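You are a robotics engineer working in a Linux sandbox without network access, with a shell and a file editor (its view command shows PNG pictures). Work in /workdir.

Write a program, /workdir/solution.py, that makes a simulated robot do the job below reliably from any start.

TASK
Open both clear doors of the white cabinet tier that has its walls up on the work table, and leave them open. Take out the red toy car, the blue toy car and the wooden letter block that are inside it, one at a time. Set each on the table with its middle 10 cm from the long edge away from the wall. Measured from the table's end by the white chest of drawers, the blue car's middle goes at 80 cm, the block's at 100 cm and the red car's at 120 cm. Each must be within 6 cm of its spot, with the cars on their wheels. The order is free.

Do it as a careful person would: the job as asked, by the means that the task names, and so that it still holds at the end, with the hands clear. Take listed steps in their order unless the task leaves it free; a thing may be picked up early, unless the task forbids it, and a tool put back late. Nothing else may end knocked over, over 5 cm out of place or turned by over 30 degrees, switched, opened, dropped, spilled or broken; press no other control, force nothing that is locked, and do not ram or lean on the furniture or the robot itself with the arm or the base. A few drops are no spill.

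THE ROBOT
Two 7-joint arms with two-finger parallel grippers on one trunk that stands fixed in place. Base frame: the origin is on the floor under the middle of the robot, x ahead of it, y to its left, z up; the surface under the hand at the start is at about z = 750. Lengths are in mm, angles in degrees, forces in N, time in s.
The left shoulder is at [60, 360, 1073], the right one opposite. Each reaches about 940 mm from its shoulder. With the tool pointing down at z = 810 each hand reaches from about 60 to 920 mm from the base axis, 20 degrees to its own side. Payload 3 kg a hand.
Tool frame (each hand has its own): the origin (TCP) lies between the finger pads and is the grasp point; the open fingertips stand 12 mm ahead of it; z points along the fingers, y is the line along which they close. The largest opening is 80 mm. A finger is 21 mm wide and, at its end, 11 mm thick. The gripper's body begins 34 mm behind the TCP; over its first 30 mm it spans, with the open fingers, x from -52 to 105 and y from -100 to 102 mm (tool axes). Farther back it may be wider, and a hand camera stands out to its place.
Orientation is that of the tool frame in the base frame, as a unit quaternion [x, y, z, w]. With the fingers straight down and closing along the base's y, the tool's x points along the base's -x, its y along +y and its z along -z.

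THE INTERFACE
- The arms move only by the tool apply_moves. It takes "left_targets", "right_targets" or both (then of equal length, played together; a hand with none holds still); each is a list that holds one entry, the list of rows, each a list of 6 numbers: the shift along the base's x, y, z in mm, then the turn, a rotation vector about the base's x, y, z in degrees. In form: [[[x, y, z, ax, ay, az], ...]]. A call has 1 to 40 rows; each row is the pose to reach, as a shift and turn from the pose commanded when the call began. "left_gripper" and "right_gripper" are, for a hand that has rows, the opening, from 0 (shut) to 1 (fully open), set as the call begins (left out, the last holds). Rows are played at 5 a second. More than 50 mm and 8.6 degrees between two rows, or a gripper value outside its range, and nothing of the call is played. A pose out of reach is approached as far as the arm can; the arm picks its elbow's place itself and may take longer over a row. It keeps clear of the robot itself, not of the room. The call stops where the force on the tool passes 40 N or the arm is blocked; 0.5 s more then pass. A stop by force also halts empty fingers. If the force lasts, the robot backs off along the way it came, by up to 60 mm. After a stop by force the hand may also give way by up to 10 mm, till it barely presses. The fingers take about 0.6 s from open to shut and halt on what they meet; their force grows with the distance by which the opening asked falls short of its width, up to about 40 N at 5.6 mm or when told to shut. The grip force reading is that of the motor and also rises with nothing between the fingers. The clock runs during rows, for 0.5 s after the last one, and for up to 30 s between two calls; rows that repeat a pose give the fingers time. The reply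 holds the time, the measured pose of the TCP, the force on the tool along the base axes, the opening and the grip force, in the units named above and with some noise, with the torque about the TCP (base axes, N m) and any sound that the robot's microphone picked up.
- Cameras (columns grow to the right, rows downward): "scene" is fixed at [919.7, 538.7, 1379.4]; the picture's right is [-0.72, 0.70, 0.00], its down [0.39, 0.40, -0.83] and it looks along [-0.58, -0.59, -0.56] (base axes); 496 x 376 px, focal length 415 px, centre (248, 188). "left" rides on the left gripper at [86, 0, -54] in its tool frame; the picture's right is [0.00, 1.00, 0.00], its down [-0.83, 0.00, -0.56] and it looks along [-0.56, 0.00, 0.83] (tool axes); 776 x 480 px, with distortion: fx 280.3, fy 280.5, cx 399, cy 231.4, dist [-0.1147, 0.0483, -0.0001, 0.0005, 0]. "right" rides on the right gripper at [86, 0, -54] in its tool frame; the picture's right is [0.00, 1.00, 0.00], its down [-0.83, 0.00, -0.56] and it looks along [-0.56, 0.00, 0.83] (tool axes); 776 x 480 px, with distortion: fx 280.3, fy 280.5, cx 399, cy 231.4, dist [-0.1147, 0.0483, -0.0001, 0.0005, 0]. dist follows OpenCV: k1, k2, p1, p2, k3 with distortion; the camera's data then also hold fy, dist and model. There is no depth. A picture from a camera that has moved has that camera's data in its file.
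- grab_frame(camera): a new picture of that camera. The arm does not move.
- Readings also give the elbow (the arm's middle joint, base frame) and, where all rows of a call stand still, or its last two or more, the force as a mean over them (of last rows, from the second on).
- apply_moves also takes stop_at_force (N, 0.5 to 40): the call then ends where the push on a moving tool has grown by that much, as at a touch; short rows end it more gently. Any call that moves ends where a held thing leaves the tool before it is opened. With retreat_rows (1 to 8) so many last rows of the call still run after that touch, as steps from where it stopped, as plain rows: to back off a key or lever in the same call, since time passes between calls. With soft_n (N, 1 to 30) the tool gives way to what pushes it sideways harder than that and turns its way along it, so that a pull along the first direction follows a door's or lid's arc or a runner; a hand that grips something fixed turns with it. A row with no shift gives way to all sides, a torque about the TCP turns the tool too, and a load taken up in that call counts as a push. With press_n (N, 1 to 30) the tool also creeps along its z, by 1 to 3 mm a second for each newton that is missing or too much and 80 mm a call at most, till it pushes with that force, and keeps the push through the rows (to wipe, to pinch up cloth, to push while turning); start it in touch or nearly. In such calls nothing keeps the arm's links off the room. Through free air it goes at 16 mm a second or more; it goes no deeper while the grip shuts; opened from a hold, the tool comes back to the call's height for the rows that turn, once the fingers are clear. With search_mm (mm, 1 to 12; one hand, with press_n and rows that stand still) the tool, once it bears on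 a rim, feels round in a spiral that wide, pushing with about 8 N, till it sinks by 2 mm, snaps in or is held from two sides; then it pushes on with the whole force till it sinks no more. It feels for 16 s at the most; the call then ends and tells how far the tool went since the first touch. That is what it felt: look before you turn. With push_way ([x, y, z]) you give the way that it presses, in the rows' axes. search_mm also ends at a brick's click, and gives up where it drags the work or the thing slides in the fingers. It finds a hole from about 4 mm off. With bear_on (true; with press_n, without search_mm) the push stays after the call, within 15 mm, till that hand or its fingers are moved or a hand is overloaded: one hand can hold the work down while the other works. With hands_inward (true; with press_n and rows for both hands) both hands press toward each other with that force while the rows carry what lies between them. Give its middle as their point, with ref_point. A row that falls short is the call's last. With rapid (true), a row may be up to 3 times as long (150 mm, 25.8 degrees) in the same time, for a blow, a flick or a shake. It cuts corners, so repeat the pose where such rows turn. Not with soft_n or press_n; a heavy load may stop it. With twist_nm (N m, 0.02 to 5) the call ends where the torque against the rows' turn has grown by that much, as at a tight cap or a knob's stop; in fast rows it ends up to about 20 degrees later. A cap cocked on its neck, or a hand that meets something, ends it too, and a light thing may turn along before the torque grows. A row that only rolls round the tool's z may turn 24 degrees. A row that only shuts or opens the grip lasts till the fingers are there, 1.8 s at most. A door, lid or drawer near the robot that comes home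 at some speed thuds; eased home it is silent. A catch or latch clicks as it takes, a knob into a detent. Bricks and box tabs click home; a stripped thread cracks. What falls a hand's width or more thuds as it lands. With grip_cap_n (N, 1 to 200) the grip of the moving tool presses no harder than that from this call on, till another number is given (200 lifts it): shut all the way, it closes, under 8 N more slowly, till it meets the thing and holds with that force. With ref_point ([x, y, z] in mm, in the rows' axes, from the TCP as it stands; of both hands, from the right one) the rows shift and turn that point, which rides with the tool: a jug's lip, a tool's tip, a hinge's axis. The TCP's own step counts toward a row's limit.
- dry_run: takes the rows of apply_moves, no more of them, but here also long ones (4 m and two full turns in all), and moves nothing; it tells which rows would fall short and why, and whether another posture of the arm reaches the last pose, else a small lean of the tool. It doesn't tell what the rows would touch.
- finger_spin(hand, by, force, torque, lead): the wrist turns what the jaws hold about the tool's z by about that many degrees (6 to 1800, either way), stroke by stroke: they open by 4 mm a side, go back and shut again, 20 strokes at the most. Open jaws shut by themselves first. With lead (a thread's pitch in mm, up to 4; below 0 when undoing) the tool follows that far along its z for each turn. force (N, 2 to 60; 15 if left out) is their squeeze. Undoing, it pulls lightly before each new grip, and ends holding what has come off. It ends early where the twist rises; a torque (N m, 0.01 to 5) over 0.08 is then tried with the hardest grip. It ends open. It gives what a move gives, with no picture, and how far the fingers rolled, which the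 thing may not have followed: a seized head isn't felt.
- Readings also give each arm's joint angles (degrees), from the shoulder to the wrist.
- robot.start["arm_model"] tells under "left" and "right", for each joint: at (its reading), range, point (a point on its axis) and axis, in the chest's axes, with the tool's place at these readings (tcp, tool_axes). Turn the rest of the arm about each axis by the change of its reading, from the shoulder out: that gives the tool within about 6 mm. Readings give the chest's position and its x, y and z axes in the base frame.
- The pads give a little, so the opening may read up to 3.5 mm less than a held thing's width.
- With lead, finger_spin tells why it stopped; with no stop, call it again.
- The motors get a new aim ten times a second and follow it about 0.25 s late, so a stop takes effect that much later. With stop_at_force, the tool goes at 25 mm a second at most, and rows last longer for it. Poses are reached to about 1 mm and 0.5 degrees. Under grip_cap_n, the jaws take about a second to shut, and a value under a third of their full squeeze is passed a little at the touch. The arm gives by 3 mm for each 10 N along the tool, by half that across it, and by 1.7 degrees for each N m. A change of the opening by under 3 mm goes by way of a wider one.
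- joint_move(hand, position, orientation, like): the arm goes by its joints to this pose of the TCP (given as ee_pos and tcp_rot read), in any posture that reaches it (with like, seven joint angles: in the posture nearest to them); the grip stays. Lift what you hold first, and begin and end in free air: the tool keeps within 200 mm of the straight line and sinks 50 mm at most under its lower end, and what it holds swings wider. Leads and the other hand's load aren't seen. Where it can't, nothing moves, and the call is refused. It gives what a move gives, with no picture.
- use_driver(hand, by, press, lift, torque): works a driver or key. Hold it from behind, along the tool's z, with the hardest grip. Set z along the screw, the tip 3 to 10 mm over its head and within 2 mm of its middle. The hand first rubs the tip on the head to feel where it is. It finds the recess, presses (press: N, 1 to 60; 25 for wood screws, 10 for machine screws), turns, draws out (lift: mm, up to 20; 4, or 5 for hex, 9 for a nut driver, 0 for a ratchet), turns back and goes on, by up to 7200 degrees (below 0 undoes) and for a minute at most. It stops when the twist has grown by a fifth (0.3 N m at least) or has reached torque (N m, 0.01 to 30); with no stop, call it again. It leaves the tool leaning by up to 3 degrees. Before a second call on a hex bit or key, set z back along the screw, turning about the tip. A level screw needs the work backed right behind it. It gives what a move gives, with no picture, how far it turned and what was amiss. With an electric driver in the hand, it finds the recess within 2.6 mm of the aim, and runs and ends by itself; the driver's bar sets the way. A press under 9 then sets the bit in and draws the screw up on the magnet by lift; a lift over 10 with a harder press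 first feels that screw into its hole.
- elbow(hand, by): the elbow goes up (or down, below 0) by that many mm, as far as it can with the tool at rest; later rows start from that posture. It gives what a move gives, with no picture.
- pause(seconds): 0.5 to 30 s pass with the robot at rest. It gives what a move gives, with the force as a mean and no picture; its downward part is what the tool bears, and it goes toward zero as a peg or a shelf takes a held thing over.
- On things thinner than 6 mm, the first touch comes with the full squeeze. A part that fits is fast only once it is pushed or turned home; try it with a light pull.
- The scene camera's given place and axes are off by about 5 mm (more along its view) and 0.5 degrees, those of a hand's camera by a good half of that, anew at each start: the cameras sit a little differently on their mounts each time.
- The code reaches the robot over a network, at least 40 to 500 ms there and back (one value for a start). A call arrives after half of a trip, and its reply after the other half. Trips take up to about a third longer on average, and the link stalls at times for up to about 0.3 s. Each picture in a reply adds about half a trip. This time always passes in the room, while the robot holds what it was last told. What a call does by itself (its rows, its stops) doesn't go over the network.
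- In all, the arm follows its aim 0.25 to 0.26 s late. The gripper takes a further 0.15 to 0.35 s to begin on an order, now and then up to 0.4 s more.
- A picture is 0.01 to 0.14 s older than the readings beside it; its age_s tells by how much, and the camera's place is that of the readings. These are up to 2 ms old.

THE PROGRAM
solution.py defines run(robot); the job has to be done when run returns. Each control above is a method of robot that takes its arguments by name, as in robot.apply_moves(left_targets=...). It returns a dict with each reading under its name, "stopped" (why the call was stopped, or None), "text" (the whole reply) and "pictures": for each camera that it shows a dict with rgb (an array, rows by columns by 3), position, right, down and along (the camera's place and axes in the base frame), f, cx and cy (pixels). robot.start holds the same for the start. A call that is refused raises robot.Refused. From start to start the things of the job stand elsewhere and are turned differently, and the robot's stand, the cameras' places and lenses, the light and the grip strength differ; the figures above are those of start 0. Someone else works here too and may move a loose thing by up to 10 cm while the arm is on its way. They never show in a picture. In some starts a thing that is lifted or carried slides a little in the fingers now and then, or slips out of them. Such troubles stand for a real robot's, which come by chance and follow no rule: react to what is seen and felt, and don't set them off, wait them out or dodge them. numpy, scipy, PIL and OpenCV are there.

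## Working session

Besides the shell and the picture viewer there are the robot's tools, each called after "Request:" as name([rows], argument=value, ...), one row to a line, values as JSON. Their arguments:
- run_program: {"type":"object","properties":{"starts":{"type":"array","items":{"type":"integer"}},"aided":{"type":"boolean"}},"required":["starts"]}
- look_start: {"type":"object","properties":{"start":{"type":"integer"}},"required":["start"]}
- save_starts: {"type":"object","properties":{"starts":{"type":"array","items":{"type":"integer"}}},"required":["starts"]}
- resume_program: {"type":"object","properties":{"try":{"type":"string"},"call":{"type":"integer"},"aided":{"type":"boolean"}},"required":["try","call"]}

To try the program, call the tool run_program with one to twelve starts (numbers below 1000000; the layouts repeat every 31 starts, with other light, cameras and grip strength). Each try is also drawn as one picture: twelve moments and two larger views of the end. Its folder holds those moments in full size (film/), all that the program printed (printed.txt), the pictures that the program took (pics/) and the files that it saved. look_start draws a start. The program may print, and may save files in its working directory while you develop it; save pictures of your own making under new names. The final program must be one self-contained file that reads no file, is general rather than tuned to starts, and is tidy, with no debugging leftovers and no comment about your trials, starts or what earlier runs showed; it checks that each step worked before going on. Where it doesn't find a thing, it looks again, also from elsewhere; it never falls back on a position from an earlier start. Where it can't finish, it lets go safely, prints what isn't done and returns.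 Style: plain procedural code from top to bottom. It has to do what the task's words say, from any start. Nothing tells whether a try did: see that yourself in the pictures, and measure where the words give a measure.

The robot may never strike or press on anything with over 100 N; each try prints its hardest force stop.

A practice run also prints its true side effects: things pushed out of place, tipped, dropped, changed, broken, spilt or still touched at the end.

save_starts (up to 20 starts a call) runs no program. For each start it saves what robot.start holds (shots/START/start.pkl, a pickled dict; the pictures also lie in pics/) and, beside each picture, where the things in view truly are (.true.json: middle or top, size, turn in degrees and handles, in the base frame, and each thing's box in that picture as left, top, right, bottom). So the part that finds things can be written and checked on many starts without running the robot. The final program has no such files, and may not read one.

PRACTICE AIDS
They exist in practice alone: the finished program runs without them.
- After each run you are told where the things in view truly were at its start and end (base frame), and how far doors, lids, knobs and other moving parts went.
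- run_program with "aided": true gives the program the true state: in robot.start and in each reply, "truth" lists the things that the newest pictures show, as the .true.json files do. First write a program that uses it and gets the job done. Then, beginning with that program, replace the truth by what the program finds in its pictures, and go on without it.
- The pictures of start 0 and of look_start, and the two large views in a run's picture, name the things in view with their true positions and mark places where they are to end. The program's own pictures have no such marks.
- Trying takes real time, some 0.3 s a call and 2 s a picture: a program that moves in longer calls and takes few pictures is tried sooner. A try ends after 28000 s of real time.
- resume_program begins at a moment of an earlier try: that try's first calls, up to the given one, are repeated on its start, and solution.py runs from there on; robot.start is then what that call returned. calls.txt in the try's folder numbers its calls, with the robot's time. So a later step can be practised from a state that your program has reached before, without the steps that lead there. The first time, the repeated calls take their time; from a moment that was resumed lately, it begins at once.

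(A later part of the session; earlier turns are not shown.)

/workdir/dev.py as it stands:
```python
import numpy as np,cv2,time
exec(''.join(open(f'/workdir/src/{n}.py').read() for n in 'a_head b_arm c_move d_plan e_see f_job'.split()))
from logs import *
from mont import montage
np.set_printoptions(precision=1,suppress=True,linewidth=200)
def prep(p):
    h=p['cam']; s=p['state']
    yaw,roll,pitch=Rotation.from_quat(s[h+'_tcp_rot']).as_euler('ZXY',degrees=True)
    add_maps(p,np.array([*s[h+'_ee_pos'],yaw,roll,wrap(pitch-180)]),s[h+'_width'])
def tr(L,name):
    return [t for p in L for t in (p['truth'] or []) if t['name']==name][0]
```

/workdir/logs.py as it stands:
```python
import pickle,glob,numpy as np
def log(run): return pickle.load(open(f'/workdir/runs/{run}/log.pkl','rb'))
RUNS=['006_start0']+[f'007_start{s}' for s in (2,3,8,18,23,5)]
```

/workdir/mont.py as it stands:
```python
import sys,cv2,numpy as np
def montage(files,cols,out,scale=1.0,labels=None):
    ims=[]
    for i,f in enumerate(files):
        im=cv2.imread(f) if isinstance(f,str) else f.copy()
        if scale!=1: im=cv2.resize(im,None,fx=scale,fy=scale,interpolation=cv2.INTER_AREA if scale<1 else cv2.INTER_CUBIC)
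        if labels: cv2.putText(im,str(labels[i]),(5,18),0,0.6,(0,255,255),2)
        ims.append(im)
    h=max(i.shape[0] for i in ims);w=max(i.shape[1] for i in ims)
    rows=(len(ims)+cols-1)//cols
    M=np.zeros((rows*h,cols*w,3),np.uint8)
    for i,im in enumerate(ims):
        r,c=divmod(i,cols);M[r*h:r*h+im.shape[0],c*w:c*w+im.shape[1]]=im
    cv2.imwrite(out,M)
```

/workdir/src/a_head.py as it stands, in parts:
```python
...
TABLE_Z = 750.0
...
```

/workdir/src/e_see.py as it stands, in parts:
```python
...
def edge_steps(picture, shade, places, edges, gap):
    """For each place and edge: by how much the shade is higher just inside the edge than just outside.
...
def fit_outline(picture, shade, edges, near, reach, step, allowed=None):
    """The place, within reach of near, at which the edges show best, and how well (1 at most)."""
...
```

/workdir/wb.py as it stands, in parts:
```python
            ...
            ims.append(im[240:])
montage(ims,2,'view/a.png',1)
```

```bash
cd /workdir && cut -c1-200 runs/008_start0/dev.txt | sed 's/  */ /g' | sed -n '1,200p'
```

```text
1 1.1 a l [ 537 247 1076] F [0 0 0] w 80.0 J [ 7 -10 6 129 1 61 12]
2 3.7 j l [ 400 500 1100] F [ 0 1 -1] w 80.0 J [-23 -34 0 147 0 67 -22]
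3 4.7 a r [ 618 -292 1076] F [ 1 0 -1] w 79.8 J [ 5 2 2 115 0 63 7]
4 7.6 j r [ 380 -620 1100] F [ 0 0 -1] w 79.8 J [-36 -29 0 146 -8 57 47]
5 PIC 0 [('toy', 740, 110, 794, -90.0, 0), ('toy', 740, -110, 794, -90.0, 0), ('let', 710, 0, 781, -90.0, 0)] [] [0.0, 0.0]
 > see_table [ 180.5 -994.2 -0.1] 0.2s
6 12.3 j r [ 430 0 1090] F [ 0 0 -1] w 79.8 J [ 42 -6 2 123 0 63 44]
7 PIC 1 [('toy', 740, 110, 794, -90.0, 0), ('toy', 740, -110, 794, -90.0, 0), ('let', 710, 0, 781, -90.0, 0)] [[559.0, 0.0]] [0.0, 0.0]
 > see_tier [556.2 0. 0. ] 1.0s
8 15.6 j r [ 487 0 1075] F [0 1 0] w 79.8 J [ 40 2 1 116 0 62 40]
9 PIC 2 [('toy', 740, 110, 794, -90.0, 0), ('toy', 740, -110, 794, -90.0, 0), ('let', 710, 0, 781, -90.0, 0)] [[559.0, 0.0]] [0.0, 0.0]
 > see_tier [556.9 0.6 -0.2] 0.2s
10 19.8 j r [ 561 -139 1085] F [ 0 -1 1] w 79.8 J [ 30 -1 -6 117 0 64 -66]
11 21.9 a r [ 561 -139 1037] F [ 0 -1 0] w 79.8 J [ 17 30 1 81 13 112 -71]
12 25.6 a r [ 559 -140 966] F [-1 0 0] w 79.8 J [ 17 33 2 87 13 103 -73]
13 29.7 a r [ 520 -139 965] F [0 0 0] w 79.8 J [ 18 27 2 97 13 99 -73] stopped in row 17 (right hand): the force on the tool changed by as much as was asked; the commanded pose now lies on the
14 31.2 a r [ 562 -140 964] F [1 0 1] w 79.8 J [ 17 34 2 86 12 103 -73]
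15 33.2 a r [ 564 -141 1048] F [0 0 0] w 79.8 J [ 16 31 3 79 13 114 -71]
16 34.1 a r [ 563 -140 1076] F [ 0 0 -1] w 79.8 J [ 15 30 3 76 13 117 -70]
17 39.2 j r [ 508 -70 1075] F [0 1 0] w 79.8 J [ 34 -2 -1 121 0 62 104]
18 40.9 a r [508 -71 991] F [1 0 0] w 44.1 J [ 34 3 -1 127 0 50 104]
19 43.6 a r [509 -71 942] F [-1 -1 2] w 44.1 J [ 33 8 -1 130 0 42 104]
20 48.4 a r [508 -71 942] F [ 0 -1 3] w 4.3 J [ 33 8 -1 130 0 42 104]
21 50.1 a r [508 -71 942] F [-1 -1 2] w 16.3 J [ 33 8 -1 130 0 43 104]
22 55.7 a r [ 451 -317 945] F [0 0 0] w 16.3 J [ 30 -16 -26 156 -10 39 -31]
23 58.2 a r [ 451 -317 945] F [ 1 -2 0] w 4.4 J [ 30 -16 -26 156 -11 39 -31]
24 59.6 a r [ 451 -317 944] F [1 0 0] w 16.3 J [ 30 -16 -26 156 -11 39 -31]
25 61.0 a r [ 451 -317 945] F [ 0 -1 0] w 44.4 J [ 30 -16 -26 156 -11 39 -31]
26 62.4 a r [ 453 -314 1074] F [ 0 1 -1] w 44.4 J [ 29 -29 -20 145 -11 62 -29]
27 64.0 a r [ 453 -314 1074] F [0 0 0] w 80.0 J [ 29 -29 -20 145 -11 62 -29]
28 66.4 j r [ 400 -500 1099] F [0 0 0] w 80.0 J [-22 -33 0 147 0 67 -23]
29 69.9 j l [ 487 2 1075] F [0 0 0] w 80.0 J [ 28 2 12 116 0 62 40]
30 PIC 3 [('toy', 739, 110, 794, -90.0, 0), ('toy', 739, -110, 794, -90.0, 0), ('let', 709, 0, 781, -90.0, 0)] [[558.0, 0.0]] [0.0, 134.3]
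 > see_tier [554.4 0. -0.2] 0.2s
31 74.8 j l [ 560 140 1084] F [-1 -1 1] w 80.0 J [ 19 -1 5 118 0 63 -66]
32 76.9 a l [ 559 140 1037] F [ 0 0 -1] w 80.0 J [ 18 30 0 81 14 112 -72]
33 80.6 a l [559 137 963] F [0 0 1] w 80.0 J [ 18 34 1 86 13 103 -73]
34 84.6 a l [520 140 964] F [0 0 1] w 80.0 J [ 18 27 1 97 14 99 -73] stopped in row 16 (left hand): the force on the tool changed by as much as was asked; the commanded pose now lies on the row
35 85.8 a l [560 141 966] F [1 0 0] w 80.0 J [ 17 34 1 86 13 104 -73]
36 87.1 a l [ 560 140 1047] F [0 0 0] w 80.0 J [ 17 30 2 80 13 113 -71]
37 88.0 a l [ 562 141 1074] F [0 0 0] w 80.0 J [ 16 29 2 77 13 116 -70]
38 93.1 j l [ 506 71 1075] F [0 0 0] w 80.0 J [ 35 -3 -2 121 0 62 104]
39 94.8 a l [505 72 991] F [0 0 0] w 43.7 J [ 34 3 -1 128 0 50 104]
40 97.5 a l [507 73 943] F [0 0 0] w 43.7 J [ 34 7 -1 130 0 43 104]
41 102.0 a l [507 72 943] F [0 0 0] w 4.5 J [ 34 7 -1 130 0 43 103]
42 103.4 a l [506 73 943] F [0 1 1] w 16.7 J [ 34 7 -1 130 0 43 104]
43 109.0 a l [448 319 944] F [ 0 0 -1] w 16.7 J [ 31 -17 -27 156 -12 39 -31]
44 111.0 a l [448 319 944] F [1 1 0] w 4.5 J [ 31 -17 -26 156 -12 39 -30]
45 112.1 a l [448 319 944] F [ 0 0 -1] w 15.6 J [ 31 -17 -27 156 -12 39 -31]
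46 113.5 a l [448 319 944] F [0 0 0] w 43.5 J [ 31 -17 -27 156 -12 39 -31]
47 114.9 a l [ 447 319 1072] F [ 0 -1 -1] w 43.5 J [ 29 -30 -21 147 -12 62 -29]
48 116.5 a l [ 447 319 1072] F [0 0 0] w 79.4 J [ 29 -30 -21 146 -12 62 -29]
49 119.2 j l [ 484 0 1075] F [0 1 0] w 79.4 J [ 39 2 1 116 0 63 40]
50 PIC 4 [('toy', 738, 110, 794, -90.0, 0), ('toy', 738, -110, 794, -90.0, 0), ('let', 708, 0, 781, -90.0, 0)] [[557.0, 0.0]] [134.4, 134.3]
 > see_tier [553.1 0. 0. ] 0.3s
51 121.9 j l [ 653 30 1075] F [0 0 0] w 79.4 J [31 24 -2 86 1 71 28]
52 PIC 5 [('toy', 738, 110, 794, -90.0, 0), ('toy', 738, -110, 794, -90.0, 0), ('let', 708, 0, 781, -90.0, 0)] [[557.0, 0.0]] [134.4, 134.3]
 > see_car ('red car', array([733.2, 109.4, 269.7]), 0, 1.03) 0.5s
 > see_car ('blue car', array([ 733.2, -110. , 271.5]), 0, 0.91) 0.5s
 > see_block (array([705.6, -1.2, 1.9]), 763.0, 0.89) 0.6s
 > plan_fetch ('red car', 'left', array([733.2, 109.4, 797.4, -90.3, 0. , 10. ]), 23, array([ 29., 12., -1., 101., -9., 71., -59.]), array([282.7, 205.6, 784.4, -90.1, 0. , 10. ])) 0.7s
53 127.6 j l [ 603 98 1075] F [0 0 1] w 79.4 J [ 26 12 2 102 -10 71 -58]
54 129.0 a l [ 713 99 1030] F [0 1 0] w 69.6 J [ 26 33 -2 77 -8 74 -64]
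55 PIC 6 [('toy', 738, 110, 794, -90.0, 0), ('toy', 738, -110, 794, -90.0, 0), ('let', 708, 0, 781, -90.0, 0)] [[557.0, 0.0]] [134.4, 134.3]
 > see_car ('red car', array([737.1, 111.5, 270.1]), 0, 1.21) 0.3s
56 137.3 a l [737 102 856] F [ 0 -1 0] w 69.6 J [ 24 48 -2 78 -9 59 -62]
57 PIC 7 [('toy', 738, 110, 794, -90.0, 0), ('toy', 738, -110, 794, -90.0, 0), ('let', 708, 0, 781, -90.0, 0)] [[557.0, 0.0]] [134.4, 134.3]
 > see_car ('red car', array([737.4, 110.5, 270. ]), 0, 1.12) 0.7s
58 141.6 a l [740 108 799] F [ 0 -1 1] w 69.6 J [ 24 54 -2 76 -10 54 -62]
59 143.4 a l [740 108 799] F [0 0 0] w 37.7 J [ 24 54 -2 76 -10 54 -62]
60 145.0 a l [738 99 860] F [ 0 0 -2] w 37.7 J [ 24 48 -1 77 -10 60 -62]
61 147.4 a l [ 712 94 1026] F [0 0 0] w 0.0 J [ 26 33 -2 77 -8 74 -63] heard: thud stopped in row 6 (left hand): the held thing left the tool; the commanded pose is now the measured one
62 148.6 a l [ 700 95 1073] F [ 0 0 -1] w 0.0 J [ 26 30 -2 76 -8 79 -64]
63 150.2 a l [ 700 95 1073] F [0 1 0] w 80.2 J [ 26 30 -2 76 -8 79 -64]
64 153.6 j l [ 483 0 1075] F [0 0 0] w 80.2 J [ 42 1 -1 116 0 62 40]
65 PIC 8 [('toy', 726, 97, 794, -90.0, 0), ('toy', 738, -110, 794, -90.0, 0), ('let', 708, 0, 781, -90.0, 0)] [[557.0, 0.0]] [134.4, 134.3]
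 > see_tier [553.1 -1.2 0.2] 0.3s
66 156.2 j l [ 654 29 1076] F [0 0 0] w 80.2 J [30 24 -1 85 0 71 29]
67 PIC 9 [('toy', 726, 97, 794, -90.0, 0), ('toy', 738, -110, 794, -90.0, 0), ('let', 708, 0, 781, -90.0, 0)] [[557.0, 0.0]] [134.4, 134.3]
 > see_car ('red car', array([721.6, 96. , 269.1]), 0, 1.11) 0.3s
 > see_car ('blue car', array([ 733.8, -110.4, 271.4]), 0, 0.98) 0.3s
 > see_block (array([705.6, -1.2, 0. ]), 763.0, 0.88) 0.4s
 > plan_fetch ('red car', 'left', array([721.6, 96. , 796. , -90.9, 0. , 0. ]), 21, array([ 26., 9., 0., 106., -0., 65., -65.]), array([282.7, 205.6, 783. , -90.1, 0. , 0. ])) 0.5s
68 161.2 j l [ 603 96 1075] F [0 0 0] w 80.2 J [ 22 9 5 106 -1 65 -64]
69 163.3 a l [ 719 97 1027] F [0 0 0] w 69.9 J [ 23 31 -1 81 1 68 -69]
70 PIC 10 [('toy', 726, 97, 794, -90.0, 0), ('toy', 738, -110, 794, -90.0, 0), ('let', 708, 0, 781, -90.0, 0)] [[557.0, 0.0]] [134.4, 134.3]
 > see_car ('red car', array([725.4, 98.1, 268.9]), 0, 1.18) 0.4s
71 172.3 a l [721 98 862] F [ 0 -1 0] w 69.9 J [ 22 43 0 87 0 50 -69]
72 PIC 11 [('toy', 726, 97, 794, -90.0, 0), ('toy', 738, -110, 794, -90.0, 0), ('let', 708, 0, 781, -90.0, 0)] [[557.0, 0.0]] [134.4, 134.3]
 > see_car ('red car', array([725.7, 95.9, 269. ]), 0, 1.11) 0.4s
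73 176.6 a l [725 94 793] F [0 0 1] w 69.9 J [ 23 50 -2 84 1 45 -70]
74 178.7 a l [726 94 793] F [0 0 0] w 37.9 J [ 23 51 -2 84 1 45 -70]
75 180.2 a l [724 98 856] F [ 0 0 -1] w 37.9 J [ 23 44 -2 86 1 50 -70]
76 182.7 a l [ 714 96 1029] F [0 0 0] w 0.1 J [ 22 30 0 82 0 68 -69] heard: thud stopped in row 6 (left hand): the held thing left the tool; the commanded pose is now the measured one
77 183.9 a l [ 699 96 1075] F [0 1 0] w 0.1 J [ 22 26 0 82 0 72 -68]
78 185.8 a l [ 699 96 1076] F [-1 1 0] w 79.8 J [ 22 26 0 82 0 72 -68]
79 189.4 j l [ 483 -2 1076] F [1 0 1] w 79.8 J [ 40 1 0 116 0 62 41]
80 PIC 12 [('toy', 720, 105, 794, -92.0, 0), ('toy', 738, -110, 794, -90.0, 0), ('let', 708, 0, 781, -90.0, 0)] [[557.0, 0.0]] [134.4, 134.3]
 > see_tier [553.1 -1.2 0. ] 0.3s
81 192.0 j l [ 653 29 1075] F [-1 -1 0] w 79.8 J [29 24 0 86 0 71 29]
82 PIC 13 [('toy', 720, 105, 794, -92.0, 0), ('toy', 738, -110, 794, -90.0, 0), ('let', 708, 0, 781, -90.0, 0)] [[557.0, 0.0]] [134.4, 134.3]
 > see_car ('red car', array([716.3, 104.6, 267.7]), 0, 1.1) 0.4s
 > see_car ('blue car', array([ 733.1, -110.3, 270. ]), 0, 0.99) 0.3s
 > see_block (array([705. , -1.2, 1.9]), 763.0, 0.81) 0.4s
 > plan_fetch ('red car', 'left', array([716.3, 104.6, 797.4, 87.7, 0. , 10. ]), 21, array([ 21., 7., 1., 111., 11., 60., 105.]), array([282.7, 205.6, 784.4, 89.9, 0. , 10. ])) 0.9s
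83 197.1 j l [ 603 109 1075] F [ 0 0 -1] w 79.8 J [ 26 7 -4 110 12 60 104]
84 198.6 a l [ 716 108 1027] F [ 0 0 -1] w 69.5 J [ 19 28 0 87 11 63 102]
85 PIC 14 [('toy', 720, 105, 794, -92.0, 0), ('toy', 738, -110, 794, -90.0, 0), ('let', 708, 0, 781, -90.0, 0)] [[557.0, 0.0]] [134.4, 134.3]
 > see_car ('red car', array([719.8, 102.5, 267.9]), 0, 1.2) 0.4s
86 206.8 a l [720 116 863] F [ 0 0 -1] w 69.5 J [18 40 1 92 13 46 97]
87 PIC 15 [('toy', 720, 105, 794, -92.0, 0), ('toy', 738, -110, 794, -90.0, 0), ('let', 708, 0, 781, -90.0, 0)] [[557.0, 0.0]] [134.4, 134.3]
 > see_car ('red car', array([719.7, 104.4, 268.4]), 0, 1.15) 0.5s
88 211.1 a l [720 106 797] F [0 0 0] w 69.5 J [19 48 1 90 14 41 97]
89 213.1 a l [720 106 798] F [0 1 0] w 37.5 J [19 48 1 90 14 41 97]
90 214.9 a l [719 113 862] F [ 0 0 -1] w 37.5 J [19 40 0 92 13 46 97]
91 216.8 a l [ 717 109 1026] F [0 1 0] w 37.5 J [ 19 28 -1 87 11 63 101]
92 221.6 a l [283 205 820] F [ 1 -1 -2] w 37.5 J [ 32 -4 16 174 72 8 66]
93 224.5 a l [283 206 784] F [ 1 -1 0] w 37.5 J [ 32 9 15 165 102 4 35] stopped in row 11 (left hand): the force on the tool changed by as much as was asked; the commanded pose now lies on the 
94 226.8 a l [283 206 784] F [0 0 0] w 80.1 J [ 32 9 15 165 102 4 35]
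95 229.8 a l [283 217 848] F [0 0 0] w 80.1 J [-52 25 91 158 131 -23 -7]
96 PIC 16 [('toy', 283, 205, 781, -90.0, 0), ('toy', 738, -110, 794, -90.0, 0), ('let', 708, 0, 781, -90.0, 0)] [[557.0, 0.0]] [134.4, 134.3]
 > see_car ('red car', array([282.6, 202. , 269.4]), 0, 0.92) 0.5s
97 232.3 a l [284 218 925] F [0 0 1] w 80.1 J [-84 19 118 152 163 -33 -43] left hand out of reach, approached as far as the arm can: row 3 (row 3: joint 5, 6 at its end (1 is at the shoulder); short 
 > plan_fetch ('blue car', 'right', array([ 733.1, -110.3, 797.4, 90. , 0. , 10. ]), 24, array([ 29., 12., -1., 102., -9., 71., -59.]), array([ 282. , -194.4, 784.4, 89.9, 0. , 
98 233.7 a l [285 218 926] F [1 0 0] w 80.1 J [-84 20 118 152 163 -33 -43] left hand out of reach, approached as far as the arm can: row 1 (row 1: joint 5, 6 at its end (1 is at the shoulder); short 
99 238.5 j l [ 399 501 1100] F [0 1 0] w 80.1 J [-24 -34 1 147 1 67 -23]
100 241.6 j r [ 603 -100 1076] F [-1 0 1] w 80.0 J [ 26 12 3 102 -10 72 -58]
101 243.8 a r [ 714 -100 1026] F [ 0 -1 1] w 70.1 J [ 25 33 -2 77 -8 74 -63]
102 PIC 17 [('toy', 283, 205, 781, -90.0, 0), ('toy', 751, -95, 794, -95.0, 0), ('let', 731, 18, 781, -95.0, 0)] [[581.0, 32.0]] [149.9, 136.7]
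 > see_car ('blue car', array([749.5, -94.5, 264.6]), 0, 1.11) 0.3s
103 245.7 a r [ 702 -100 1076] F [0 1 0] w 70.1 J [ 26 29 -1 76 -9 79 -64]
104 246.9 a r [ 702 -100 1077] F [0 0 0] w 79.9 J [ 26 29 -1 76 -9 79 -64]
105 250.3 j r [ 483 -1 1076] F [0 0 0] w 79.9 J [ 41 1 0 117 0 62 40]
106 PIC 18 [('toy', 283, 205, 781, -90.0, 0), ('toy', 751, -95, 794, -95.0, 0), ('let', 731, 18, 781, -95.0, 0)] [[581.0, 32.0]] [149.9, 136.7]
 > see_tier [578.4 32. -5. ] 0.2s
107 253.1 j r [ 675 -7 1076] F [0 0 0] w 79.9 J [30 30 -1 76 1 74 34]
108 PIC 19 [('toy', 283, 205, 781, -90.0, 0), ('toy', 751, -95, 794, -95.0, 0), ('let', 731, 18, 781, -95.0, 0)] [[581.0, 32.0]] [149.9, 136.7]
 > see_car None 0.0s
 > see_car ('blue car', array([747.5, -93.2, 265.6]), 0, 1.01) 0.4s
 > see_block (array([729.6, 18.2, -3.8]), 763.0, 0.9) 0.5s
 > plan_fetch ('blue car', 'right', array([747.5, -93.2, 797.4, 85.6, 0. , 10. ]), 22, array([ 30., 18., -1., 94., -8., 75., -53.]), array([ 282. , -194.4, 784.4, 89.9, 0. , 10. ])
109 258.3 j r [ 620 -71 1076] F [0 0 1] w 79.9 J [ 30 18 0 94 -8 75 -53]
110 259.8 a r [ 727 -80 1026] F [1 0 0] w 70.0 J [ 26 38 -1 68 -8 78 -59]
111 PIC 20 [('toy', 283, 205, 781, -90.0, 0), ('toy', 751, -95, 794, -95.0, 0), ('let', 731, 18, 781, -95.0, 0)] [[581.0, 32.0]] [149.9, 136.7]
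 > see_car ('blue car', array([749.8, -95.2, 264.4]), 0, 1.12) 0.4s
112 268.0 a r [749 -84 861] F [0 0 0] w 70.0 J [ 24 52 -1 69 -9 64 -57]
113 PIC 21 [('toy', 283, 205, 781, -90.0, 0), ('toy', 751, -95, 794, -95.0, 0), ('let', 731, 18, 781, -95.0, 0)] [[581.0, 32.0]] [149.9, 136.7]
 > see_car ('blue car', array([750.7, -93. , 264.5]), 0, 1.1) 0.6s
114 272.5 a r [750 -93 800] F [0 1 1] w 70.0 J [ 24 57 -1 69 -9 58 -57] the right forearm leant on something, up to 12 N
115 274.5 a r [750 -94 799] F [0 0 3] w 37.7 J [ 24 57 -1 70 -9 58 -57] the right forearm leant on something, up to 10 N
116 276.1 a r [752 -87 862] F [ 0 0 -2] w 37.7 J [ 24 52 -1 69 -9 64 -58] the right forearm leant on something, up to 5 N
117 278.1 a r [ 726 -82 1026] F [ 0 1 -2] w 37.7 J [ 24 38 1 69 -9 78 -58]
118 283.1 a r [ 283 -193 819] F [ 0 0 -1] w 37.7 J [ 32 -5 3 172 -24 19 -31]
119 285.9 a r [ 282 -194 786] F [1 0 0] w 37.7 J [ 30 5 1 170 -41 13 -18] stopped in row 10 (right hand): the force on the tool changed by as much as was asked; the commanded pose now lies on th
120 287.8 a r [ 282 -194 786] F [0 0 0] w 79.9 J [ 30 5 1 170 -41 13 -18]
121 289.5 a r [ 283 -183 849] F [1 1 0] w 79.9 J [ 35 -12 5 172 -15 27 -36]
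122 PIC 22 [('toy', 283, 205, 781, -90.0, 0), ('toy', 282, -194, 781, -90.0, 0), ('let', 728, 17, 781, -95.0, 0)] [[579.0, 32.0]] [149.7, 137.0]
 > see_car ('blue car', array([ 281. , -193. , 268.2]), 0, 0.86) 0.7s
123 292.4 a r [ 284 -183 1072] F [1 0 0] w 79.9 J [ 40 -45 2 157 -6 75 -46]
 > plan_fetch ('block', 'left', array([729.6, 18.2, 784. , -93.8, 0. , -10. ]), 16, array([ 65., 21., -44., 97., 26., 66., -81.]), array([ 282.3, 5.6, 771. , -180.1, 0. , -10. ])) 0.
124 295.9 j r [ 400 -500 1100] F [-1 1 0] w 79.9 J [-22 -34 0 147 0 67 -23]
125 299.4 j l [ 629 38 1075] F [ 1 -1 0] w 80.1 J [ 64 21 -42 97 26 66 -80]
126 300.8 a l [ 729 31 1024] F [ 0 -1 1] w 68.1 J [ 49 43 -37 71 36 73 -85]
127 PIC 23 [('toy', 283, 205, 781, -90.0, 0), ('toy', 282, -194, 781, -90.0, 0), ('let', 728, 17, 781, -95.0, 0)] [[579.0, 32.0]] [149.7, 137.0]
 > see_block (array([728.4, 17. , -3.8]), 763.0, 0.97) 0.6s
128 309.7 a l [729 28 848] F [-1 0 0] w 68.1 J [ 46 54 -31 77 42 56 -90]
129 PIC 24 [('toy', 283, 205, 781, -90.0, 0), ('toy', 282, -194, 781, -90.0, 0), ('let', 728, 17, 781, -95.0, 0)] [[579.0, 32.0]] [149.7, 137.0]
 > see_block (array([728.1, 17.9, -5.5]), 763.0, 1.0) 0.4s
130 314.0 a l [726 17 783] F [ 0 0 -1] w 68.1 J [ 46 61 -28 74 44 52 -91]
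131 316.2 a l [726 17 784] F [-1 0 0] w 35.2 J [ 46 61 -28 74 44 52 -91]
132 317.8 a l [728 28 848] F [0 0 0] w 35.2 J [ 47 54 -32 77 42 56 -90]
133 319.8 a l [ 730 30 1024] F [ 0 0 -1] w 35.2 J [ 48 42 -36 71 34 73 -84]
134 325.4 a l [284 7 807] F [0 1 0] w 35.2 J [ 87 16 -27 147 35 29 -152]
135 328.2 a l [282 6 772] F [0 0 1] w 35.2 J [ 83 22 -21 145 42 26 -157] stopped in row 10 (left hand): the force on the tool changed by as much as was asked; the commanded pose now lies on
136 329.6 a l [282 6 772] F [-1 1 0] w 79.6 J [ 83 22 -21 145 42 26 -157]
137 331.3 a l [294 5 837] F [ 0 0 -1] w 79.6 J [ 86 11 -29 147 26 32 -146]
138 PIC 25 [('toy', 283, 205, 781, -90.0, 0), ('toy', 282, -194, 781, -90.0, 0), ('let', 282, 6, 768, -180.0, 0)] [[579.0, 32.0]] [149.7, 137.0]
 > see_block (array([287.1, 2. , 0. ]), 750.0, 0.51) 0.3s
139 334.1 a l [ 297 5 1074] F [0 0 0] w 79.6 J [ 85 -20 -29 136 -2 67 -122]
140 338.7 j l [ 508 38 1074] F [-1 0 -1] w 79.6 J [ 50 1 -14 117 0 62 30]
141 PIC 26 [('toy', 283, 205, 781, -90.0, 0), ('toy', 282, -194, 781, -90.0, 0), ('let', 282, 6, 768, -180.0, 0)] [[579.0, 32.0]] [149.7, 137.0]
 > see_tier [573.4 31.2 -4.8] 0.3s
142 341.4 j l [ 676 52 1075] F [0 0 1] w 79.6 J [28 26 -1 83 1 72 21]
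143 PIC 27 [('toy', 283, 205, 781, -90.0, 0), ('toy', 282, -194, 781, -90.0, 0), ('let', 282, 6, 768, -180.0, 0)] [[579.0, 32.0]] [149.7, 137.0]
 > see_car None 0.0s
 > see_car None 0.0s
 > see_block (array([ 711.6, -255. , 32.5]), 750.0, 0.08) 0.4s
144 344.8 j l [ 332 36 1075] F [0 0 0] w 79.6 J [ 44 -18 3 137 7 67 44]
145 PIC 28 [('toy', 283, 205, 781, -90.0, 0), ('toy', 282, -194, 781, -90.0, 0), ('let', 282, 6, 768, -180.0, 0)] [[579.0, 32.0]] [149.7, 137.0]
 > see_car ('red car', array([279.4, 204.7, 270.1]), 0, 1.01) 0.4s
 > see_car ('blue car', array([ 278.4, -194.6, 271.1]), 0, 0.92) 0.4s
 > see_block (array([277.1, 6.2, 1.9]), 750.0, 0.7) 1.4s
146 350.5 j l [ 400 500 1100] F [0 0 0] w 79.6 J [-22 -34 0 147 0 67 -23]
```

```bash
cd /workdir && cut -c1-260 runs/008_start18/dev.txt | sed 's/  */ /g' | grep -nE "leant|reach|stopped in|PIC|plan|block" | grep -v "as was asked" | cut -c1-250 | sed -n '4,60p'; grep -E "see_tier|PIC" runs/008_start5/dev.txt | cut -c1-60; python - <<'E'
from dev import *
L=log('008_start5'); ims=[]
for p in L[1:4]:
    prep(p); ims+=[p['rgb'][:,:,::-1],cv2.cvtColor(np.nan_to_num(p['white']*255,nan=128).astype(np.uint8),8)]
    edges = [((-9, 220), (-9, 0), TABLE_Z, 788), ((-9, 0), (-9, -220), TABLE_Z, 788),((-5, -243), (15, -243), TABLE_Z, 788), ((15, 243), (-5, 243), TABLE_Z, 788)]
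    pl,m=fit_outline(p, "white", edges, (600, 0, 0), (220, 220, 20), (10, 10, 2.5)); print(pl,m,edge_steps(p,'white',pl[None],edges,2.5).round(2).tolist())
montage(ims,2,'view/a.png',0.8)
E
```

```text
32:29 PIC 3 [('toy', 765, 21, 794, -90.0, 0), ('toy', 764, -199, 794, -90.0, 0), ('let', 734, -89, 781, -90.0, 0)] [[583.0, -89.0]] [0.0, 134.7]
53:49 PIC 4 [('toy', 764, 21, 794, -90.0, 0), ('toy', 764, -199, 794, -90.0, 0), ('let', 734, -89, 781, -90.0, 0)] [[583.0, -89.0]] [134.7, 135.8]
56:51 PIC 5 [('toy', 764, 21, 794, -90.0, 0), ('toy', 764, -199, 794, -90.0, 0), ('let', 734, -89, 781, -90.0, 0)] [[583.0, -89.0]] [134.7, 135.8]
59: > see_block (array([737.5, -87.5, -3.8]), 763.0, 0.87) 0.3s
60: > plan_fetch ('red car', 'right', array([765.1, 19.9, 801.1, -90.4, 0. , 20. ]), 33, array([ 62., 22., -40., 97., 37., 62., 99.]), array([278.7, 157.1, 788.1, -90. , 0. , 20. ])) 0.8s
64:55 PIC 6 [('toy', 764, 21, 794, -90.0, 0), ('toy', 764, -199, 794, -90.0, 0), ('let', 734, -89, 781, -90.0, 0)] [[583.0, -89.0]] [134.7, 135.8]
67:57 PIC 7 [('toy', 833, -25, 794, -89.0, 0), ('toy', 764, -199, 794, -90.0, 0), ('let', 734, -89, 781, -90.0, 0)] [[583.0, -89.0]] [134.7, 135.8]
73:62 PIC 8 [('toy', 833, -25, 794, -89.0, 0), ('toy', 764, -199, 794, -90.0, 0), ('let', 734, -89, 781, -90.0, 0)] [[583.0, -89.0]] [134.7, 135.8]
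76:64 PIC 9 [('toy', 833, -25, 794, -89.0, 0), ('toy', 764, -199, 794, -90.0, 0), ('let', 734, -89, 781, -90.0, 0)] [[583.0, -89.0]] [134.7, 135.8]
79: > see_block (array([733.8, -88.8, -1.9]), 763.0, 0.91) 0.3s
80: > plan_fetch ('red car', 'right', array([829.8, -25.6, 801.9, -89.7, 10. , 20. ]), 17, array([ 23., 9., 3., 111., 19., 43., 102.]), array([278.7, 157.1, 788.9, 90. , 0. , 20. ])) 1.9s
83:67 PIC 10 [('toy', 833, -25, 794, -89.0, 0), ('toy', 764, -199, 794, -90.0, 0), ('let', 734, -89, 781, -90.0, 0)] [[583.0, -89.0]] [134.7, 135.8]
86:69 PIC 11 [('toy', 833, -25, 794, -89.0, 0), ('toy', 764, -199, 794, -90.0, 0), ('let', 734, -89, 781, -90.0, 0)] [[583.0, -89.0]] [134.7, 135.8]
97:79 PIC 12 [('toy', 279, 158, 781, 90.0, 0), ('toy', 764, -199, 794, -90.0, 0), ('let', 734, -89, 781, -90.0, 0)] [[583.0, -89.0]] [134.7, 135.8]
100: > plan_fetch ('blue car', 'right', array([ 761.4, -200.2, 796. , -89.1, 0. , 0. ]), 32, array([ 16., 7., -0., 108., 0., 64., 105.]), array([ 278.8, -242.9, 783. , -90. , 0. , 0. ])) 0.4s
103:83 PIC 13 [('toy', 279, 158, 781, 90.0, 0), ('toy', 764, -199, 794, -90.0, 0), ('let', 734, -89, 781, -90.0, 0)] [[583.0, -89.0]] [134.7, 135.8]
106:85 PIC 14 [('toy', 279, 158, 781, 90.0, 0), ('toy', 764, -199, 794, -90.0, 0), ('let', 734, -89, 781, -90.0, 0)] [[583.0, -89.0]] [134.7, 135.8]
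112:90 202.6 a r [ 288 -241 819] F [ 0 0 -1] w 37.7 J [144 36 -89 173 82 37 66] right hand out of reach, approached as far as the arm can: row 20 (row 20: the arm would meet the robot's body; short by 9.0 mm an
115:93 209.7 a r [ 288 -240 836] F [-1 -1 0] w 79.7 J [150 70 -87 173 91 70 66] right hand out of reach, approached as far as the arm can: row 5 (row 5: the arm would meet the robot's body; short by 12.0 mm and
116:94 PIC 15 [('toy', 279, 158, 781, 90.0, 0), ('toy', 288, -242, 781, -90.0, 0), ('let', 734, -89, 781, -90.0, 0)] [[583.0, -89.0]] [134.7, 135.8]
118:95 211.2 a r [ 288 -240 836] F [-1 0 0] w 79.7 J [150 70 -87 173 91 70 66] right hand out of reach, approached as far as the arm can: row 1 (row 1: the arm would meet the robot's body; short by 41.0 mm and
119: > plan_fetch ('block', 'right', array([733.8, -88.8, 784. , -1.9, 0. , 10. ]), 44, array([24., 20., 0., 89., 4., 80., 25.]), array([278.8, -42.9, 771. , 0. , 0. , 10. ])) 0.8s
120:96 212.8 a r [ 288 -240 836] F [0 0 0] w 79.7 J [150 70 -87 173 91 70 66] right hand out of reach, approached as far as the arm can: row 1 (row 1: the arm would meet the robot's body; short by 38.0 mm and
123:99 PIC 16 [('toy', 279, 158, 781, 90.0, 0), ('toy', 288, -242, 781, -90.0, 0), ('let', 743, -85, 781, -90.0, 0)] [[593.0, -84.0]] [101.4, 101.5]
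124: > see_block (array([743.8, -85.5, 0.8]), 763.0, 0.68) 0.4s
126:101 PIC 17 [('toy', 279, 158, 781, 90.0, 0), ('toy', 288, -242, 781, -90.0, 0), ('let', 743, -85, 781, -90.0, 0)] [[593.0, -84.0]] [101.4, 101.5]
127: > see_block (array([743.8, -83.8, -1.5]), 763.0, 0.97) 0.2s
136:110 PIC 18 [('toy', 279, 158, 781, 90.0, 0), ('toy', 288, -242, 781, -90.0, 0), ('let', 279, -42, 768, -90.0, 0)] [[593.0, -84.0]] [101.4, 101.5]
137: > see_block (array([275. , -42.5, 0. ]), 750.0, 0.89) 0.3s
141:114 PIC 19 [('toy', 279, 158, 781, 90.0, 0), ('toy', 288, -242, 781, -90.0, 0), ('let', 279, -42, 768, -90.0, 0)] [[593.0, -84.0]] [101.4, 101.5]
144:116 PIC 20 [('toy', 279, 158, 781, 90.0, 0), ('toy', 288, -242, 781, -90.0, 0), ('let', 279, -42, 768, -90.0, 0)] [[593.0, -84.0]] [101.4, 101.5]
147: > see_block (array([ 671.6, -317. , -44.5]), 763.0, 0.09) 0.4s
149:118 PIC 21 [('toy', 279, 158, 781, 90.0, 0), ('toy', 288, -242, 781, -90.0, 0), ('let', 279, -42, 768, -90.0, 0)] [[593.0, -84.0]] [101.4, 101.5]
152: > see_block (array([286. , -41.9, -30. ]), 750.0, 0.24) 1.4s
154:120 PIC 22 [('toy', 279, 158, 781, 90.0, 0), ('toy', 288, -242, 781, -90.0, 0), ('let', 279, -42, 768, -90.0, 0)] [[593.0, -84.0]] [101.4, 101.5]
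157: > see_block (array([292.9, -34.4, 45. ]), 750.0, 0.43) 0.9s
159:122 PIC 23 [('toy', 279, 158, 781, 90.0, 0), ('toy', 288, -242, 781, -90.0, 0), ('let', 279, -42, 768, -90.0, 0)] [[593.0, -84.0]] [101.4, 101.5]
162: > see_block (array([286.2, -42.5, 2.2]), 750.0, 0.9) 1.4s
4 PIC 0 [('toy', 765, 68, 794, -90.0, 0), ('toy', 765, -152,
6 PIC 1 [('toy', 765, 68, 794, -90.0, 0), ('toy', 765, -152,
    > see_tier [578.2 -49.6   0.2] 0.9s
8 PIC 2 [('toy', 765, 68, 794, -90.0, 0), ('toy', 765, -152,
    > see_tier None 0.3s
10 PIC 3 [('toy', 765, 68, 794, -90.0, 0), ('toy', 765, -152
    > see_tier None 0.9s
12 PIC 4 [('toy', 765, 68, 794, -90.0, 0), ('toy', 765, -152
    > see_tier None 0.9s
14 PIC 5 [('toy', 765, 68, 794, -90.0, 0), ('toy', 765, -152
    > see_tier None 0.9s
[578.2 -49.6   0.2] 0.4337097974923941 [[0.92, 0.91, 0.2, 0.66]]
[580.  -51.9   0. ] 0.3937074046868544 [[0.84, 0.91, 0.19, 0.48]]
[574.2 -32.6  -0.3] 0.3152930553142841 [[0.92, 0.93, 0.69, 0.0]]
```

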